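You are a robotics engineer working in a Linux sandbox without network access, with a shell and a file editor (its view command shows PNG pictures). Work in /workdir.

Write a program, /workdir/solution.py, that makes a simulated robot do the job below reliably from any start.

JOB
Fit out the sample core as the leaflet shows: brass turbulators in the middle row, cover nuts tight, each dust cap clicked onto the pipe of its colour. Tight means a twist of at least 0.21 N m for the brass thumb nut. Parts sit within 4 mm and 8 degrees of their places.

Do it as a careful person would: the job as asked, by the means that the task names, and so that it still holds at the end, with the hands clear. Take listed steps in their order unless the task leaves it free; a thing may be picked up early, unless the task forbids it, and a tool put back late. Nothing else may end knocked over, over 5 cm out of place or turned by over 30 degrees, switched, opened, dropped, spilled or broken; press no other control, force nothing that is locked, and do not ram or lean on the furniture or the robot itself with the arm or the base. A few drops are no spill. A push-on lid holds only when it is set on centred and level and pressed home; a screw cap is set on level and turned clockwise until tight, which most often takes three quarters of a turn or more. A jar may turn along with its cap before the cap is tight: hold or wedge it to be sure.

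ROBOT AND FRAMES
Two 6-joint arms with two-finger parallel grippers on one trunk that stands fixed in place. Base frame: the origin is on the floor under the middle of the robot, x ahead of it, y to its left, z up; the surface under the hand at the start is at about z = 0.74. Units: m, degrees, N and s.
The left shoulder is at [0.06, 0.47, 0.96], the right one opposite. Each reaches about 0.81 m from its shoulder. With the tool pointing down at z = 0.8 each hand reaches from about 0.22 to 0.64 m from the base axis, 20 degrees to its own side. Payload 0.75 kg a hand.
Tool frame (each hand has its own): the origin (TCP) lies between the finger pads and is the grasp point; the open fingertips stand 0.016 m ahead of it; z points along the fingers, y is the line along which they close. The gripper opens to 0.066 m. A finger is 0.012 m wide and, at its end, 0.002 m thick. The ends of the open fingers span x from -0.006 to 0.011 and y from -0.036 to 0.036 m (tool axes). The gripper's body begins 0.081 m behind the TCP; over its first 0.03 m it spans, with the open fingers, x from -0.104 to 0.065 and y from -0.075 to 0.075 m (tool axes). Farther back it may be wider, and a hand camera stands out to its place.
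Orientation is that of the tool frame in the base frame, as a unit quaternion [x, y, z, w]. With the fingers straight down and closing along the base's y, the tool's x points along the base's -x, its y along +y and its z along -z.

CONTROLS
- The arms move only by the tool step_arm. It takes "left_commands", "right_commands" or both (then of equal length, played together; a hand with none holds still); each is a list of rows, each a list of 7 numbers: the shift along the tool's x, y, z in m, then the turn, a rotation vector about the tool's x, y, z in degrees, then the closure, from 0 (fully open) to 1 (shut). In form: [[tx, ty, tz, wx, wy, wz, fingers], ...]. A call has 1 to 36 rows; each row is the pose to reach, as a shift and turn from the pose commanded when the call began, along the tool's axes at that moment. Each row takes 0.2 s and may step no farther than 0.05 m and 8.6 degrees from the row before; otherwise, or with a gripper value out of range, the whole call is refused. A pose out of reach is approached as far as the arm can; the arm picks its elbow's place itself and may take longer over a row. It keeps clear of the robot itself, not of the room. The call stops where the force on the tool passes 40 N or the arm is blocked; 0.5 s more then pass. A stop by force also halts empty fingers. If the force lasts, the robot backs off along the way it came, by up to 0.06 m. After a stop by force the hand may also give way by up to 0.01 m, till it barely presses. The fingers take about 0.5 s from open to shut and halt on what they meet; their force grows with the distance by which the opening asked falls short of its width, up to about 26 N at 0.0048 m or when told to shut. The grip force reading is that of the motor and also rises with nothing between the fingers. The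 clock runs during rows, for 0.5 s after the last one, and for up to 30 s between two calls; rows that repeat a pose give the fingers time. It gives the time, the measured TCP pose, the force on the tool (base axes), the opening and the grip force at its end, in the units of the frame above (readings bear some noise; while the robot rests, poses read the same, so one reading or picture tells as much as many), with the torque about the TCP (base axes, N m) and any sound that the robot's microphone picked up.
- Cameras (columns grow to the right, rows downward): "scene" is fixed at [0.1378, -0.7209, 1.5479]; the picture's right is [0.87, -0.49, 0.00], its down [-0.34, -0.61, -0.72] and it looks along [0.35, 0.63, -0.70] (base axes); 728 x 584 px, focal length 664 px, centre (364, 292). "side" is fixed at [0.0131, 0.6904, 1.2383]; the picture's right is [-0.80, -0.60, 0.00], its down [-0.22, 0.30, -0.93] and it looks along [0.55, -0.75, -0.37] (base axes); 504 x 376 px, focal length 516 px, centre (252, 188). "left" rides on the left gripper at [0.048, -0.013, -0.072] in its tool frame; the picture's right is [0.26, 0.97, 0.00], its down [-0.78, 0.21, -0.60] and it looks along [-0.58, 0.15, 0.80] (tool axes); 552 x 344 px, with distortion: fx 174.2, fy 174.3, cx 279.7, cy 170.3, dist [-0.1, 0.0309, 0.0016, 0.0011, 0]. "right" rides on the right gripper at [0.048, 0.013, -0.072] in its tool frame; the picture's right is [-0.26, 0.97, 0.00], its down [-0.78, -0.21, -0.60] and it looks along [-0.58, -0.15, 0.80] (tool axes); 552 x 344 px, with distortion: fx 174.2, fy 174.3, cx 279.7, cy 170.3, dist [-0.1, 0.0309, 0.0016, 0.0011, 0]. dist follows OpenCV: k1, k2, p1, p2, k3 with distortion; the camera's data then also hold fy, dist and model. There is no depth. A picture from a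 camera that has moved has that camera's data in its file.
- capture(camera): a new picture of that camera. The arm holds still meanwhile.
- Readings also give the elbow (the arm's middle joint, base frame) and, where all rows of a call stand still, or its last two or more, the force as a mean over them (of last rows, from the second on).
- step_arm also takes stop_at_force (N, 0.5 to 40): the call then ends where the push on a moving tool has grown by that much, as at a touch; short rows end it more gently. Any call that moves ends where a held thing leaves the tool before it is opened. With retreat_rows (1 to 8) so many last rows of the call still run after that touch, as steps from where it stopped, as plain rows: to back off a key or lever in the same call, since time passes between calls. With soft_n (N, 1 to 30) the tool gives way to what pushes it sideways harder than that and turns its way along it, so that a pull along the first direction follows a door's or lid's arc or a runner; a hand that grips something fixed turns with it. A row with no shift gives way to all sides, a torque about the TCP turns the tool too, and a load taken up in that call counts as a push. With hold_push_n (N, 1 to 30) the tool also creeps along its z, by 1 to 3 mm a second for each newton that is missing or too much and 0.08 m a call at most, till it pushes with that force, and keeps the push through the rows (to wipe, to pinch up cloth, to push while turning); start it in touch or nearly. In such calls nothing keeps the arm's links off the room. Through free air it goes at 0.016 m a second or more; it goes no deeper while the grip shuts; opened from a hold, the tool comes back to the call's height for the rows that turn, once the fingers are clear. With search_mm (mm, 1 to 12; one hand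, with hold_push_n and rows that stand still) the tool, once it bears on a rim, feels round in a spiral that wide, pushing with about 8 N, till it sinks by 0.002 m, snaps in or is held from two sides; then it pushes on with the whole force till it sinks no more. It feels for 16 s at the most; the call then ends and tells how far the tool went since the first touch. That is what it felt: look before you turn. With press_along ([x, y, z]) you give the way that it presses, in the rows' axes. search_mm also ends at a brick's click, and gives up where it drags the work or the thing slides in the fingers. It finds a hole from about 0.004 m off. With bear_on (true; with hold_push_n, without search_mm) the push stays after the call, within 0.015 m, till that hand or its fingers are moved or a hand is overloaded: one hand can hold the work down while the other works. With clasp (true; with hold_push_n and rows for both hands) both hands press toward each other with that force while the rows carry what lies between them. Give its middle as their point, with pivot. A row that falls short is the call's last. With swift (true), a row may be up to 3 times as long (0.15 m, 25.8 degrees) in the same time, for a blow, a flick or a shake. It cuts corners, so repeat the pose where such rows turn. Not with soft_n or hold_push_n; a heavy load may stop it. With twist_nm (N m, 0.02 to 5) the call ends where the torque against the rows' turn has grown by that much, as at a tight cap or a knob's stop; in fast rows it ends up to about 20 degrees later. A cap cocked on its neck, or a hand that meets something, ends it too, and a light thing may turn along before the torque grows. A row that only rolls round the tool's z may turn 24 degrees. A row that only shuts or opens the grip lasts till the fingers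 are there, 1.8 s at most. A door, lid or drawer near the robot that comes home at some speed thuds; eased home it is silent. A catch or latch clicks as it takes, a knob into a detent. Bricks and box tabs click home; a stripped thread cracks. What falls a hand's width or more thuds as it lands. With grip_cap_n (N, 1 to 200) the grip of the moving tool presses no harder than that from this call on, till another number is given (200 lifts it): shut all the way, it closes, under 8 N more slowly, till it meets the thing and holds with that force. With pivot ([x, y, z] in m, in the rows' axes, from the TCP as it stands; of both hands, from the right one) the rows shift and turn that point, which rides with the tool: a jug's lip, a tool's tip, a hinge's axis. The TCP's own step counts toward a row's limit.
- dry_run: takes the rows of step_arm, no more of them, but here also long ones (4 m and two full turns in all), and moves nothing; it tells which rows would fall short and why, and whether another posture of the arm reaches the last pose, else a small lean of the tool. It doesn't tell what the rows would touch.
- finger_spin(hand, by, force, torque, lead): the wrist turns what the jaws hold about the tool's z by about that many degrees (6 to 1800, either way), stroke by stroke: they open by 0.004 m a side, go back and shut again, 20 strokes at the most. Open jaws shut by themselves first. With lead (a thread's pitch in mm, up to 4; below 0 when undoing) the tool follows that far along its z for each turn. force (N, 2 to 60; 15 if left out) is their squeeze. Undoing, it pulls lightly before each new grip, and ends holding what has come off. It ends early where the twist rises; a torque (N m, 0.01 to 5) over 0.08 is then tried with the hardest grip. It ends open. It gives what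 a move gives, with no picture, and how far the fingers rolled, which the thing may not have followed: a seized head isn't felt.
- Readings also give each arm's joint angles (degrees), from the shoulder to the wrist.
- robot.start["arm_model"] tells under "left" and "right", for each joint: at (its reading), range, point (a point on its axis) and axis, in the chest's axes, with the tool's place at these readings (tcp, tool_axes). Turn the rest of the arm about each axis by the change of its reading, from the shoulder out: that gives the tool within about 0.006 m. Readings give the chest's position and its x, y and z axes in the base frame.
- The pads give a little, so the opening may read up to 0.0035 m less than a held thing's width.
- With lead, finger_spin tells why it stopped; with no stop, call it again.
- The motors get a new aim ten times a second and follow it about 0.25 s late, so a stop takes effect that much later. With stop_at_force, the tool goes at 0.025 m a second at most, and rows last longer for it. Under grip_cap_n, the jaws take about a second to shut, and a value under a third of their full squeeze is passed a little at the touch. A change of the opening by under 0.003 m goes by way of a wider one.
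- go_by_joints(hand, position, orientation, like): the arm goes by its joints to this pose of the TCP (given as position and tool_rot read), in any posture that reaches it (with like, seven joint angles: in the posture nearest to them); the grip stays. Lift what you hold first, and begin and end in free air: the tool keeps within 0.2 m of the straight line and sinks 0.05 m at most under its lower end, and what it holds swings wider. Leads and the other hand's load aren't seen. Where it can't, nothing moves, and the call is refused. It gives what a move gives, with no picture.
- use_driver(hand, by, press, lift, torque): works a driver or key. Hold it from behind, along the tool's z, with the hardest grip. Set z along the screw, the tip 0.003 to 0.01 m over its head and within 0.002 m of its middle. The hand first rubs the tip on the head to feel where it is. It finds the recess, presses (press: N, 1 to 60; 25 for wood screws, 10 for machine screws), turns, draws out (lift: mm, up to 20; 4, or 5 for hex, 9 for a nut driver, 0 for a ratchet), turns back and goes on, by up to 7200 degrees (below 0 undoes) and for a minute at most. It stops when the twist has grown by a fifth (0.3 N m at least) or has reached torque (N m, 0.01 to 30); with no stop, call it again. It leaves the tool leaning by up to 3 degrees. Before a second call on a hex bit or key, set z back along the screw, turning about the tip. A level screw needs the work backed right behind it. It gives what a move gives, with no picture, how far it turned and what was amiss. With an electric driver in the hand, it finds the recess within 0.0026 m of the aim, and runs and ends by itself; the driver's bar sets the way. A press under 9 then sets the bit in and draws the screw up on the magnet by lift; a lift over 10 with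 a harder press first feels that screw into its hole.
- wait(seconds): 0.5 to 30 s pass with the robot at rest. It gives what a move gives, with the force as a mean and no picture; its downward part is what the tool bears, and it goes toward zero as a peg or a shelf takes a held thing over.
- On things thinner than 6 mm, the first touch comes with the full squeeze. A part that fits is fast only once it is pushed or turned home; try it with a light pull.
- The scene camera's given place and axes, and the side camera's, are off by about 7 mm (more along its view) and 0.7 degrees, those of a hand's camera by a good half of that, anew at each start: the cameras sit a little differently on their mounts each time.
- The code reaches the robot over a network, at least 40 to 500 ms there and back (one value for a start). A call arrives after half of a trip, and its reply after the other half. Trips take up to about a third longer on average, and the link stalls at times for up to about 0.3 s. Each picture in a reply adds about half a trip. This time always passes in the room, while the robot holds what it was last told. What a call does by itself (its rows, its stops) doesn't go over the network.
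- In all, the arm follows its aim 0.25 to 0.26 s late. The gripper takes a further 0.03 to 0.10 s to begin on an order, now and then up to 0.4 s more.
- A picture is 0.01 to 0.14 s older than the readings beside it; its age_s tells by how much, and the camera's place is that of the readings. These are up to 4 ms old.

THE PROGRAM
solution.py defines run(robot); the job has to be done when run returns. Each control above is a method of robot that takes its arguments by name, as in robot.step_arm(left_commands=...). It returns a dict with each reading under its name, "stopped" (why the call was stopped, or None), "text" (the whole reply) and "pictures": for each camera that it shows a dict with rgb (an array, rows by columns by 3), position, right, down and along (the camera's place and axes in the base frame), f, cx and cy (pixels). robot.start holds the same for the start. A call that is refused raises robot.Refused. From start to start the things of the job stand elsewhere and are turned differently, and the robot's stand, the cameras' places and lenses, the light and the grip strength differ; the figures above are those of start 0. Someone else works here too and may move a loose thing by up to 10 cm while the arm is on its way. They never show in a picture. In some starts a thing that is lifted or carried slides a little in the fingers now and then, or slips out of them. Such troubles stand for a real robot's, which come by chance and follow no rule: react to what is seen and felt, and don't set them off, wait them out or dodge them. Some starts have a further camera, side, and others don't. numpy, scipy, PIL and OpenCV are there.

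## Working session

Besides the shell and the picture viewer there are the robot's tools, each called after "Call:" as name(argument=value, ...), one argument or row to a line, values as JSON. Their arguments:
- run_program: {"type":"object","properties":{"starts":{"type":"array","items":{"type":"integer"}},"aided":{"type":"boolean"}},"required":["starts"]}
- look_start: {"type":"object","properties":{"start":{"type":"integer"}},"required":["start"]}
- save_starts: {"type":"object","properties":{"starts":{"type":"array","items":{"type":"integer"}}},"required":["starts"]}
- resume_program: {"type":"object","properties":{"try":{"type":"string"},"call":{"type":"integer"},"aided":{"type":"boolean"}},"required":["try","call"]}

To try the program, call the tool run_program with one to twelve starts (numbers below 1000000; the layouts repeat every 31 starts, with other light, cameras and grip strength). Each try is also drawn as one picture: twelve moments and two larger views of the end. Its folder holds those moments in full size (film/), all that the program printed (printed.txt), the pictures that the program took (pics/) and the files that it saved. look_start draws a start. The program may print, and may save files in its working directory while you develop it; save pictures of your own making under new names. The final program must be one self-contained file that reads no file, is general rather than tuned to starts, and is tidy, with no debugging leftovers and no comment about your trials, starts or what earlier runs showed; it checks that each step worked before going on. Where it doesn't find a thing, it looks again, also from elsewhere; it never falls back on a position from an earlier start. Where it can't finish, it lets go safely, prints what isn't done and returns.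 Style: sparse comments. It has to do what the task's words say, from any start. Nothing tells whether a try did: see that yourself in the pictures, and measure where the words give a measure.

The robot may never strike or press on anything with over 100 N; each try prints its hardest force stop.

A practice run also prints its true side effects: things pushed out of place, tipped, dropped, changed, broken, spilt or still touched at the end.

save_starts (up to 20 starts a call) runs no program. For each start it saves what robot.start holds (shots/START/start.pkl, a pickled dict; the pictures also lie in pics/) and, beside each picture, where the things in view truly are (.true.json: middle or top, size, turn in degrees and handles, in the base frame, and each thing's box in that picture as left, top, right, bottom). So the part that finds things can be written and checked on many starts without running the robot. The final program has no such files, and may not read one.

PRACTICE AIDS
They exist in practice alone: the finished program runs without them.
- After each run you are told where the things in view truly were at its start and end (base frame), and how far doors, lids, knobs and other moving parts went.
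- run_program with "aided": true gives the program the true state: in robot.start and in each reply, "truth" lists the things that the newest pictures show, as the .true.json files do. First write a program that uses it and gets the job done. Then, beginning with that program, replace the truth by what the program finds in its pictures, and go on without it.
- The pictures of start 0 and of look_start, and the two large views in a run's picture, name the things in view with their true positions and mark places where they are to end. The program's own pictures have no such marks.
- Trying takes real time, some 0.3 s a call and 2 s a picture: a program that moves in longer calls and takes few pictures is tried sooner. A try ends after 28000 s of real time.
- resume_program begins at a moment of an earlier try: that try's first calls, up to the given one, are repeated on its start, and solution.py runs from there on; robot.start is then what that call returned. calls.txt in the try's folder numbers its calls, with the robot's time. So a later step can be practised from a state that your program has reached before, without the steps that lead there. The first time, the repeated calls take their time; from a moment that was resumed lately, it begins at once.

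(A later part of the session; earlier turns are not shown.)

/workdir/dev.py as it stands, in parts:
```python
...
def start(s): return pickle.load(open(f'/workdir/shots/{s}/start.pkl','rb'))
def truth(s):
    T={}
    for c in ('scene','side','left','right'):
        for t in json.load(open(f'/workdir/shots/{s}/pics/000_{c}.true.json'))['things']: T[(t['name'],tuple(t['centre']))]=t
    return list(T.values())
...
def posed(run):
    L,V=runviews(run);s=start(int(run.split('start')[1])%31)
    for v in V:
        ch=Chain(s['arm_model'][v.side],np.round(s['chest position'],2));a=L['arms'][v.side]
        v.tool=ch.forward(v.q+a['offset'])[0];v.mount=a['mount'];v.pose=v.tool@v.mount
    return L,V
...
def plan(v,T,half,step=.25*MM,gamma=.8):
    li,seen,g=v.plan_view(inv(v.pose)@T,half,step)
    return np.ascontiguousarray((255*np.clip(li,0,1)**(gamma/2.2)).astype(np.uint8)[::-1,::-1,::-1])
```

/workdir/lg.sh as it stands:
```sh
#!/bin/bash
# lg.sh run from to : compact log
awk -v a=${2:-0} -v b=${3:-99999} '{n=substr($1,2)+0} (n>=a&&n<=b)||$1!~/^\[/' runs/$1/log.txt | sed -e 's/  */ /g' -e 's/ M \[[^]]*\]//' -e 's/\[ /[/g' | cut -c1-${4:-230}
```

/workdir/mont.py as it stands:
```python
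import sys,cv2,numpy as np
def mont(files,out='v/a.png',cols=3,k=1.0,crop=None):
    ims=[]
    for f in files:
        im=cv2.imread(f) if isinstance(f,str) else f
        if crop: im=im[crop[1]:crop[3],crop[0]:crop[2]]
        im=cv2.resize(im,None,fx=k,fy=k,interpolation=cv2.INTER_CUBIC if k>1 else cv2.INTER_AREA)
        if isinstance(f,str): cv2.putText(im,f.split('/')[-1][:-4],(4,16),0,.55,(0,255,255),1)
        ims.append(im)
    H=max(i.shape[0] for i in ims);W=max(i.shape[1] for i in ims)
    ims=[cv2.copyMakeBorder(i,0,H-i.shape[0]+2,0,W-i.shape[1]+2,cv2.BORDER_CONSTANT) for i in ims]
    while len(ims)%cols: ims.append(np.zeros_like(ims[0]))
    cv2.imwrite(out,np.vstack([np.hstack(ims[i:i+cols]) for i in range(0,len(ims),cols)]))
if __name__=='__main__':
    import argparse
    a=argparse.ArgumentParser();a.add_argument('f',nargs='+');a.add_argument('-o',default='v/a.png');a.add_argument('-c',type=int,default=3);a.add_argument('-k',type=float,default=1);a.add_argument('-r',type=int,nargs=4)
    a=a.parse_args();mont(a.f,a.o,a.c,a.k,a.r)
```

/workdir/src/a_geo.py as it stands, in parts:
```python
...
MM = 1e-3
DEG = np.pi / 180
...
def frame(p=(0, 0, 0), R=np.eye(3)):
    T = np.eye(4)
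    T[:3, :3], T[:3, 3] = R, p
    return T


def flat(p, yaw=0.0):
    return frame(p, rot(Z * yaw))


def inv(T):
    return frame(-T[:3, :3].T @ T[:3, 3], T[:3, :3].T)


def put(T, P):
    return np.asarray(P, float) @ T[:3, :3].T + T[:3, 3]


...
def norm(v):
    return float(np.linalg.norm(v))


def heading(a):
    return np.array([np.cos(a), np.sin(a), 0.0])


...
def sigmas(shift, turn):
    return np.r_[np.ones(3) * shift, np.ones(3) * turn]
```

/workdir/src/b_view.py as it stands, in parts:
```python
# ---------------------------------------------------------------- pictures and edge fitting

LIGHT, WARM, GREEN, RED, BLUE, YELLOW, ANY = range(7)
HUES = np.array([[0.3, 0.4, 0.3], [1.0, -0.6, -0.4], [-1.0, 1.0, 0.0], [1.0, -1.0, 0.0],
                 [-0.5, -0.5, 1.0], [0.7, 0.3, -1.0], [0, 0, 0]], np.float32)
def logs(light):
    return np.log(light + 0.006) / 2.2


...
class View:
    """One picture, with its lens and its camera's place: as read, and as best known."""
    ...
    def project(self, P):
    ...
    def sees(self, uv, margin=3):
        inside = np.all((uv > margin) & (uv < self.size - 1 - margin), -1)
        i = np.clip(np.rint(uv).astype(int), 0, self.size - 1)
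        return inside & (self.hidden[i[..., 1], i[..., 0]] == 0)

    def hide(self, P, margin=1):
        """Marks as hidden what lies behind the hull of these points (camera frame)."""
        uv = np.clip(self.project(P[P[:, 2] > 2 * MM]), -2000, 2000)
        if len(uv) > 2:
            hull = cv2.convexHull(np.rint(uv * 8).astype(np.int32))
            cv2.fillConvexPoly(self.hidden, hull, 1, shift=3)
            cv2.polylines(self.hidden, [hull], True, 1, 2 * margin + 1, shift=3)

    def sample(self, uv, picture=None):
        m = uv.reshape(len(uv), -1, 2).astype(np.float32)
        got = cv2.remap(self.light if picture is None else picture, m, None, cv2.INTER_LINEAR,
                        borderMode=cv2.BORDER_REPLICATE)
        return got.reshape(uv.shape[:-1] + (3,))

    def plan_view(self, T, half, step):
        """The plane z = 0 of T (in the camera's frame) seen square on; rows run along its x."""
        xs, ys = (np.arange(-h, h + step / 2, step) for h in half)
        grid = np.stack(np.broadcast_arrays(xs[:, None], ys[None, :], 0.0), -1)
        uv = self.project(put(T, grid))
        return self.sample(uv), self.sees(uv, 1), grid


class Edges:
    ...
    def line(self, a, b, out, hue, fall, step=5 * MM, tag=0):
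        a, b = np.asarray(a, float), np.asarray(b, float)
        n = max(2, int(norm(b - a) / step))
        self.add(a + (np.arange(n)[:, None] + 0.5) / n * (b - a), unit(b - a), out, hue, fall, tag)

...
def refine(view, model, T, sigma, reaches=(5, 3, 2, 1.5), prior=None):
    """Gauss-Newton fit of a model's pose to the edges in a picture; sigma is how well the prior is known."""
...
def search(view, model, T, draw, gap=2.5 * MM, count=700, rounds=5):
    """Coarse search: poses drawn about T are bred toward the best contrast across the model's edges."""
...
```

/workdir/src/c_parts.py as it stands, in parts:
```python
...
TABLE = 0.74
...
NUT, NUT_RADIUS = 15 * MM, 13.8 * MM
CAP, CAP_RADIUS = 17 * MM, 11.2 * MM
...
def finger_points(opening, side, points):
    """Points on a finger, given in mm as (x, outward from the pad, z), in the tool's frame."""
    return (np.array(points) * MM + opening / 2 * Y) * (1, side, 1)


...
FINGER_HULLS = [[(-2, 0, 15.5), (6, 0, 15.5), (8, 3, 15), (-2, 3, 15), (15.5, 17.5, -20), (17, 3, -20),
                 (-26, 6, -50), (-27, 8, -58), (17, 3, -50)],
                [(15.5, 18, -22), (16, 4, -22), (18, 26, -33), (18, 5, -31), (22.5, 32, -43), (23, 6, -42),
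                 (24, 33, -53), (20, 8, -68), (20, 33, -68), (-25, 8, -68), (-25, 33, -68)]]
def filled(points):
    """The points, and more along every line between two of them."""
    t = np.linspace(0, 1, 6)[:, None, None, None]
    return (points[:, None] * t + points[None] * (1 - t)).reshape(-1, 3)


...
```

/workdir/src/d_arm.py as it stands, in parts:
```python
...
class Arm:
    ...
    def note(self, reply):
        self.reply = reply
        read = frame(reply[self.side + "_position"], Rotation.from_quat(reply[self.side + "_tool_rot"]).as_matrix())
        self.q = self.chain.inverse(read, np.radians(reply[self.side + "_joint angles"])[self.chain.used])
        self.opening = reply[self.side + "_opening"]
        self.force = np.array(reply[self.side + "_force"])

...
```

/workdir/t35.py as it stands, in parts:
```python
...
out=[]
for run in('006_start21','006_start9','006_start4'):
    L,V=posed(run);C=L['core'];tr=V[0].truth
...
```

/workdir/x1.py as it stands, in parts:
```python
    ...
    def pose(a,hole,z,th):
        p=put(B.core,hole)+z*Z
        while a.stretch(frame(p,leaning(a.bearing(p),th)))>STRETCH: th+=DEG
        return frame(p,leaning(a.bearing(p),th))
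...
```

```bash
cd /workdir && ./lg.sh 025_start6 36;./lg.sh 025_start0 36 | grep -v ' mv '
```

```text
[36] mv r 5 [627.37 -322.77 784.59] q [14. 46. 76. 1. 36. 0.] lag [-0.11 -0.48 -0.12 0.25 -0.5 0.02] F [-2.9 0.3 5.9] op 42.1 28.0 t 50.9 
[37] mv r 7 [622.8 -323.81 820.56] q [14. 42. 75. 1. 42. 0.] lag [-0.03 -3.59 -1.45 -0.35 0.32 0.34] F [0.4 -0.2 -8. ] op 42.1 27.6 t 52.9 
[38] mv r 23 [522.12 -345.81 831.39] q [15. 24. 106. 0. 28. 3.] lag [0.14 -3.28 0.15 -0.34 -0.66 0.32] F [8.1 2.5 -7.2] op 42.1 28.2 t 58.2 
[39] mv r 28 [522.11 -345.44 949.44] q [15. 13. 97. -0. 48. 3.] lag [-0.03 -3.03 -1.17 0.19 0.15 -0.45] F [0.5 0.4 -8.3] op 42.1 28.1 t 64.5 
[40] mv r 8 [559.66 -336.96 906.37] q [15. 22. 91. -0. 44. 3.] lag [-0.05 -0.44 -1.19 0.13 -0.4 -0.08] F [-7.2 -1.7 -4.1] op 42.1 28.0 t 66.7 
[41] mv r 4 [564.3 -335.8 937.23] q [15. 19. 91. 0. 43. 2.] lag [0.04 -3.4 -0.79 -0.18 -0.2 0.4 ] F [0.1 1.4 -9.2] op 42.1 27.7 t 68.3 
[41] TEST [169.93 443.99 517.06] m 1.198 moved 3.10 in 1.60
[42] mv r 7 [599.27 -325.22 906.28] q [15. 30. 79. 0. 48. 3.] lag [0.16 -0.52 -1.3 -0.28 0.24 0.3 ] F [-9. -3.1 -4.8] op 42.1 27.7 t 70.4 
[43] mv r 4 [601.81 -325.1 937.89] q [15. 27. 79. -0. 48. 3.] lag [0.12 -3.44 -0.95 0.06 -0.13 0.04] F [3.5 2.1 -6.4] op 42.1 28.1 t 72.0 
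[43] TEST [200.84 484.04 558.37] m 1.319 moved 3.06 in 1.60
[44] mv r 7 [638.09 -314.11 904.72] q [15. 38. 65. -1. 54. 3.] lag [-0.06 -0.72 -1.34 0.4 0.34 -0.27] F [-10.9 -3.1 -4.5] op 42.1 27.6 t 74.1 
[45] mv r 4 [640.41 -312.75 936.26] q [15. 36. 64. -0. 55. 3.] lag [0.01 -3.83 -0.65 -0.09 -0.34 -0.05] F [2.5 1.6 -7.9] op 42.1 27.9 t 75.7 
[45] TEST [232.56 524.65 598.74] m 1.441 moved 2.67 in 1.60
[46] mv r 6 [667.07 -307.86 904.62] q [15. 43. 56. -0. 55. 3.] lag [-0.09 -0.87 -1.04 -0.04 -0.21 -0.1 ] F [-11.9 -3.7 -4.9] op 42.1 28.1 t 77.5 
[47] mv r 4 [667.87 -308.34 905.71] q [15. 44. 56. -0. 55. 3.] lag [0.01 -6.52 -0.82 -0.21 -0.28 0.08] F [20.5 5.5 -9.1] op 42.1 28.1 t 79.2 
[47] TEST [249.93 545.77 628.35] m 1.513 moved -0.02 in 1.70
[48] mv r 4 [668.07 -308.54 906.21] q [15. 43. 56. -0. 55. 3.] lag [0.03 -6.41 -0.93 -0.2 -0.13 0.11] F [19.7 4.9 -8.8] op 42.1 27.8 t 80.6 
[48] TEST [250.01 546.01 629. ] m 1.514 moved 0.09 in 1.40
[49] mv r 6 [695.09 -299.67 903.09] q [15. 46. 53. -1. 48. 3.] lag [0.03 -0.85 -1.29 0.3 -0.37 -0.12] F [-12.1 -3.8 -3.7] op 42.1 27.6 t 82.7 
[50] mv r 4 [695.8 -298.74 905.37] q [15. 46. 53. -0. 48. 3.] lag [0.06 -6.35 -1.27 -0.1 -0.13 0.1 ] F [16. 5.1 -8.9] op 42.1 27.8 t 84.3 
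[50] TEST [258.21 554.01 657.53] m 1.560 moved 0.15 in 1.60
[51] mv r 4 [696.21 -298.54 906.66] q [15. 46. 53. -0. 48. 3.] lag [0.04 -6.48 -1.09 -0.06 -0.21 0.07] F [15.7 4.3 -9.6] op 42.1 27.9 t 85.8 
[51] TEST [257.77 553.71 658.46] m 1.560 moved 0.02 in 1.50
[52] mv r 5 [715.4 -295.23 902.55] q [15. 48. 52. -0. 42. 3.] lag [-0.06 -1.24 -0.51 -0.09 -1.01 0.29] F [-12.9 -3.5 -2.6] op 42.1 27.9 t 87.6 
[53] mv r 4 [717.54 -295.23 904.5 ] q [15. 48. 52. -0. 41. 3.] lag [-0.05 -6.41 -0.65 0.07 -0.11 -0.12] F [14.5 3.7 -10.1] op 42.1 27.6 t 89.2 
[53] TEST [263.06 558.18 678.3 ] m 1.589 moved 0.09 in 1.60
[54] mv r 4 [716.93 -295.63 905.42] q [15. 48. 52. -0. 41. 3.] lag [-0.03 -6.42 -0.54 0.12 -0.54 -0.01] F [8.2 2.5 -10.1] op 42.1 27.9 t 90.7 
[54] TEST [262.82 557.89 680.36] m 1.591 moved 0.08 in 1.50
[55] mv r 5 [734.47 -287.88 903.41] q [15. 51. 48. 1. 38. 2.] lag [0.14 -1.1 -0.72 -0.58 -0.69 0.75] F [-11.6 -2.7 -3.4] op 42.1 27.9 t 92.5 
[56] mv r 4 [736.11 -287.68 906.27] q [15. 51. 48. 0. 38. 2.] lag [0.12 -6.36 -0.75 -0.35 -0.08 0.5 ] F [20.9 6.1 -8.3] op 42.1 27.4 t 94.2 
[56] TEST [270.89 566.95 698.63] m 1.628 moved 0.14 in 1.70
[57] mv r 4 [735.31 -287.59 906.98] q [15. 51. 48. 0. 38. 3.] lag [0.09 -6.31 -0.94 -0.35 -0.19 0.48] F [9.7 1.8 -10.3] op 42.1 28.2 t 95.6 
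[57] TEST [270.55 566.71 700.26] m 1.628 moved 0.19 in 1.40
[58] mv r 5 [754.05 -286.9 902.01] q [15. 53. 47. -0. 32. 3.] lag [0.05 -1.07 -0.88 0.2 -0.88 0.05] F [-15.3 -4.1 -2.7] op 42.1 28.0 t 97.4 
[59] mv r 4 [756.19 -286.07 908.68] q [15. 53. 46. -0. 32. 3.] lag [0.08 -6.46 -0. -0.12 -1.13 0.05] F [7.4 2.6 -11.5] op 42.1 28.1 t 99.1 
[59] TEST [276.47 571.85 717.79] m 1.658 moved 0.04 in 1.70
[60] mv r 4 [756.29 -285.86 909.78] q [15. 53. 46. 0. 32. 3.] lag [0.09 -6.39 -0.09 -0.31 -0.99 0.19] F [9.7 2. -9.9] op 42.1 28.2 t 100.5 
[60] TEST [276.37 572.55 720.07] m 1.660 moved 0.11 in 1.40
[61] mv r 5 [773.16 -277.44 904.23] q [15. 57. 43. 0. 26. 3.] lag [0.07 -1.05 -0.58 -0.51 -0.98 0.45] F [-6.5 -1.5 -1.7] op 42.1 28.1 t 102.3 
[62] mv r 4 [773.8 -277.17 905.21] q [15. 56. 43. -0. 25. 3.] lag [0.01 -6.41 -0.83 -0.03 -0.33 0.08] F [26.2 6.2 -8.1] op 42.1 28.4 t 104.0 
[62] TEST [283.25 578.81 738.7 ] m 1.693 moved 0.09 in 1.70
[63] mv r 4 [773.6 -276.97 905.01] q [15. 56. 44. -0. 25. 3.] lag [-0.02 -6.46 -0.94 0.02 -0.26 0.03] F [27.2 7.5 -9. ] op 42.1 28.3 t 105.4 
[63] TEST [283.07 578.47 739.39] m 1.693 moved 0.04 in 1.40
[41] TEST [170.95 444.69 517.61] m 1.201 moved 3.45 in 1.70
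[43] TEST [200.94 483.59 557.69] m 1.318 moved 3.49 in 1.70
[45] TEST [232.22 524.19 597.47] m 1.439 moved 3.25 in 1.60
[47] TEST [250.79 546.78 628.4 ] m 1.516 moved 2.88 in 1.70
[49] TEST [258.22 554.2 657.99] m 1.560 moved 0.42 in 1.70
[50] TEST [257.02 553.27 659.19] m 1.559 moved 0.06 in 1.40
[52] TEST [262.6 557.52 676.97] m 1.587 moved 0.15 in 1.70
[53] TEST [262.18 557.71 679.88] m 1.589 moved 0.05 in 1.50
[55] TEST [270.84 566.53 696.89] m 1.625 moved 0.09 in 1.60
[56] TEST [270.62 566.59 698.84] m 1.627 moved 0.06 in 1.50
[58] TEST [276.21 571.04 717.46] m 1.656 moved -0.05 in 1.70
[59] TEST [276.31 572.9 720.82] m 1.661 moved 0.10 in 1.40
[61] TEST [283.53 578.65 737.7 ] m 1.692 moved 0.06 in 1.70
[62] TEST [283.41 578.68 738.98] m 1.693 moved -0.04 in 1.50
```

```bash
cd /workdir && cat > t38.py <<'E'
from dev import *
def spots(view, hue, centre, half, keep):
    light, seen, grid = view.plan_view(inv(view.pose) @ frame(centre), half, 2 * MM)
    value = logs(light) @ HUES[hue]
    value = np.where(seen, value - np.median(value[seen]), 0).astype(np.float32)
    score = cv2.GaussianBlur(value, (0, 0), 3) - cv2.GaussianBlur(value, (0, 0), 9)
    peaks = np.argwhere((score == cv2.dilate(score, np.ones((9, 9)))) & (score > 0.08))
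    return [(centre + grid[i, j],score[i,j]) for i, j in sorted(peaks, key=lambda p: -score[p[0], p[1]])[:keep]]
def tone(view, P):
    uv = view.project(put(inv(view.pose), P))
    seen = view.sees(uv, 1)
    return np.median(logs(view.sample(uv[seen][None]))[0] @ HUES.T, 0) if seen.mean() > 0.4 else None
ring=lambda r,z: np.array([r*heading(a)+z*Z for a in np.arange(0,360,20)*DEG])
rows=[]
for s in range(31):
    S=start(s);T=truth(s)
    for side in('right','left'):
        v=View(S['pictures'][side]);tool=frame(S[side+'_position'],Rotation.from_quat(S[side+'_tool_rot']).as_matrix())
        for sd in(-1,1):
            for hull in FINGER_HULLS: v.hide(put(inv(v.pose)@tool,filled(finger_points(.066,sd,hull))),4)
        for name,hue,model,h,r in(('nut',YELLOW,nut_model,NUT,9*MM),('red',RED,functools.partial(cap_model,hue=RED),CAP,6*MM),('blue',BLUE,functools.partial(cap_model,hue=BLUE),CAP,6*MM)):
            for p,sc in spots(v,hue,np.array([.42,-.1,TABLE+.008]),(.22,.36),8):
                P=inv(v.pose)@flat([*p[:2],TABLE+h]);P=search(v,model,P,np.diag(sigmas(2*MM,0)*(1,1,0,1,1,1))[:,:2],2*MM,60,3)
                f=refine(v,model,P,sigmas(3*MM,.05*DEG)*(1,1,.1,1,1,1),(2.5,1.5));W=v.pose@f.T
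                a,b=tone(v,put(W,ring(r,0))),tone(v,put(W,ring(.024,-h/2)))
                if a is None or b is None or f.count<15: continue
                d=min([norm(W[:2,3]-t['centre'][:2]) for t in T if name in t['name']]+[9])
                rows.append((s,side,name,d,W[:2,3],sc,f.count,f.share,f.rms,(a-b)[:6],a[:6]))
pickle.dump(rows,open('spots.pkl','wb'))
for name in('nut','red','blue'):
    R=[r for r in rows if r[2]==name];g=[r for r in R if (r[3]<.03 if name!='blue' else r[7]>.8 and r[9][BLUE]>.4) and r[6]>35]
    A=np.array([np.r_[r[5:9],r[9],r[10]] for r in g]);print(name,len(g));print(np.percentile(A,[0,5,50,95,100],axis=0))
    for r in sorted([r for r in R if not any(r is x for x in g) and r[6]>25],key=lambda r:-r[7])[:10]: print('  ',r[0],r[1],'%.3f'%r[3],r[4],np.array(r[5:9]),r[9])
E
python t38.py
```

```text
nut 88
[[ 0.18 36.    0.6   0.12 -0.1   0.22 -0.44  0.13 -0.82  0.21 -1.07  0.06 -0.27 -0.02 -0.9   0.15]
 [ 0.25 42.35  0.71  0.18 -0.05  0.25 -0.43  0.17 -0.8   0.29 -0.86  0.11 -0.22  0.   -0.85  0.24]
 [ 0.5  50.    0.8   0.29  0.27  0.52 -0.31  0.31 -0.67  0.74 -0.33  0.36 -0.12  0.12 -0.68  0.7 ]
 [ 0.59 62.    1.    0.43  0.54  0.67 -0.17  0.43 -0.24  0.89 -0.09  0.52  0.    0.22 -0.23  0.9 ]
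 [ 0.62 64.    1.    0.5   0.6   0.68 -0.13  0.44 -0.17  0.91 -0.04  0.57  0.02  0.27 -0.15  0.95]]
   7 right 0.040 [ 0.34 -0.37] [ 0.51 62.    1.    0.52] [ 0.22  0.46 -0.28  0.28 -0.62  0.67]
   25 right 0.031 [ 0.29 -0.06] [ 0.54 62.    1.    0.13] [ 0.22  0.58 -0.35  0.35 -0.76  0.83]
   28 right 0.056 [ 0.37 -0.34] [ 0.35 57.    0.92  0.49] [ 0.27  0.31 -0.18  0.18 -0.4   0.43]
   18 left 0.030 [0.37 0.1 ] [ 0.56 56.    0.9   0.31] [ 0.19  0.61 -0.39  0.39 -0.75  0.83]
   10 left 0.050 [ 0.46 -0.08] [ 0.34 53.    0.83  0.55] [ 0.37  0.33 -0.18  0.18 -0.45  0.49]
   24 left 0.038 [ 0.45 -0.25] [ 0.32 53.    0.83  0.47] [ 0.4   0.26 -0.18  0.18 -0.29  0.32]
   28 right 0.032 [ 0.46 -0.11] [ 0.6  53.    0.83  0.28] [ 0.12  0.61 -0.38  0.38 -0.74  0.82]
   22 left 0.030 [ 0.35 -0.09] [ 0.43 50.    0.81  0.24] [ 0.32  0.35 -0.19  0.19 -0.49  0.53]
   17 right 0.006 [0.43 0.03] [ 0.6  35.    0.8   0.23] [-0.05  0.63 -0.4   0.4  -0.77  0.86]
   18 right 0.035 [ 0.49 -0.13] [ 0.43 49.    0.77  0.26] [ 0.45  0.4  -0.25  0.25 -0.52  0.56]
red 40
[[ 0.54 37.    0.74  0.07 -0.34  0.76 -1.43  0.79 -0.69  0.49 -1.15  0.59 -1.25  0.59 -0.78  0.42]
 [ 0.63 39.9   0.83  0.21 -0.3   0.82 -1.39  0.84 -0.66  0.52 -1.07  0.68 -1.19  0.66 -0.72  0.51]
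 [ 0.71 48.    1.    0.32 -0.21  1.11 -1.13  1.13 -0.51  0.74 -0.82  0.99 -0.95  0.95 -0.55  0.75]
 [ 0.9  50.    1.    0.44 -0.08  1.38 -0.84  1.39 -0.35  0.94 -0.55  1.25 -0.66  1.19 -0.37  0.97]
 [ 0.91 50.    1.    0.45  0.02  1.42 -0.79  1.43 -0.33  0.98 -0.41  1.31 -0.59  1.25 -0.3   1.03]]
   11 right 0.184 [ 0.41 -0.09] [ 0.22 50.    1.    0.44] [ 0.3   0.49 -0.31  0.31 -0.6   0.66]
   16 right 0.014 [ 0.43 -0.01] [ 0.86 35.    1.    0.24] [-0.28  1.37 -1.38  1.38 -0.65  0.93]
   18 left 0.033 [0.42 0.02] [ 0.69 48.    1.    0.29] [ 0.03  1.02 -1.05  1.05 -0.45  0.66]
   22 left 0.034 [ 0.32 -0.21] [ 0.66 48.    1.    0.2 ] [-0.16  0.94 -0.97  0.97 -0.42  0.61]
   24 right 0.118 [ 0.45 -0.2 ] [ 0.16 48.    1.    0.49] [ 0.36  0.4  -0.24  0.24 -0.49  0.54]
   28 right 0.041 [ 0.39 -0.21] [ 0.67 48.    1.    0.4 ] [-0.17  1.01 -1.03  1.03 -0.47  0.67]
   30 left 0.020 [ 0.45 -0.06] [ 0.61 26.    0.96  0.35] [-0.14  0.99 -1.03  1.03 -0.44  0.64]
   21 right 0.051 [ 0.48 -0.05] [ 0.24 43.    0.9   0.47] [ 0.02  0.64 -0.4   0.4  -0.78  0.86]
   24 left 0.036 [ 0.35 -0.24] [ 0.67 43.    0.9   0.4 ] [-0.16  0.99 -1.01  1.01 -0.45  0.65]
   21 right 0.103 [ 0.47 -0.1 ] [ 0.26 43.    0.86  0.43] [ 0.16  0.62 -0.39  0.39 -0.76  0.84]
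blue 38
[[ 0.39 36.    0.81  0.12 -0.14 -0.51  0.08 -0.25  0.58 -0.85 -0.96 -0.75  0.26 -0.53  0.55 -0.93]
 [ 0.4  36.85  0.86  0.18 -0.12 -0.51  0.12 -0.24  0.59 -0.84 -0.86 -0.73  0.3  -0.5   0.57 -0.92]
 [ 0.45 48.    1.    0.29 -0.07 -0.41  0.17 -0.17  0.69 -0.72 -0.67 -0.59  0.4  -0.4   0.68 -0.76]
 [ 0.51 50.    1.    0.4   0.02 -0.33  0.24 -0.12  0.79 -0.61 -0.51 -0.47  0.5  -0.3   0.81 -0.63]
 [ 0.52 50.    1.    0.42  0.04 -0.3   0.25 -0.08  0.8  -0.6  -0.44 -0.43  0.53 -0.26  0.83 -0.6 ]]
   3 left 9.000 [ 0.36 -0.14] [ 0.41 33.    1.    0.29] [ 0.02 -0.35  0.14 -0.14  0.61 -0.63]
   24 right 9.000 [ 0.39 -0.02] [ 0.43 27.    1.    0.11] [-0.12 -0.52  0.25 -0.25  0.79 -0.84]
   30 right 9.000 [0.43 0.02] [ 0.51 32.    1.    0.2 ] [-0.09 -0.51  0.24 -0.24  0.8  -0.84]
   0 right 9.000 [0.41 0.11] [ 0.5  33.    0.97  0.39] [-0.08 -0.48  0.21 -0.21  0.77 -0.81]
   13 left 9.000 [0.39 0.01] [ 0.38 40.    0.8   0.44] [-0.07 -0.32  0.12 -0.12  0.55 -0.57]
   27 left 9.000 [ 0.41 -0.15] [ 0.4  38.    0.76  0.36] [-0.02 -0.29  0.1  -0.1   0.54 -0.56]
   4 left 9.000 [0.46 0.01] [ 0.41 34.    0.71  0.3 ] [-0.06 -0.33  0.13 -0.13  0.58 -0.61]
   19 left 9.000 [0.39 0.21] [ 0.13 28.    0.58  0.43] [-0.59 -0.21  0.16 -0.16  0.27 -0.31]
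   21 left 9.000 [0.43 0.22] [ 0.13 26.    0.54  0.39] [-0.44 -0.24  0.18 -0.18  0.25 -0.28]
```

```bash
cd /workdir && cat > t39.py <<'E'
from dev import *
out=[]
L,V=posed('006_start21');C=L['core']
S=[v for v in V if norm(put(inv(v.pose),C[:3,3]))<.36]
for v in [S[i] for i in (0,2,5,len(S)//2+2,-3,-6)]:
    im=plan(v,C@frame(-.070*Z),(.14,.2),1*MM)
    for k in range(-200,201,50): cv2.line(im,(200+k,136),(200+k,144),(0,0,255),1)
    for k in range(-100,101,50): cv2.line(im,(196,140+k),(204,140+k),(0,0,255),1)
    out.append(im)
mont(out,cols=3,k=1.1)
E
python t39.py
```

```text
(no output)
```

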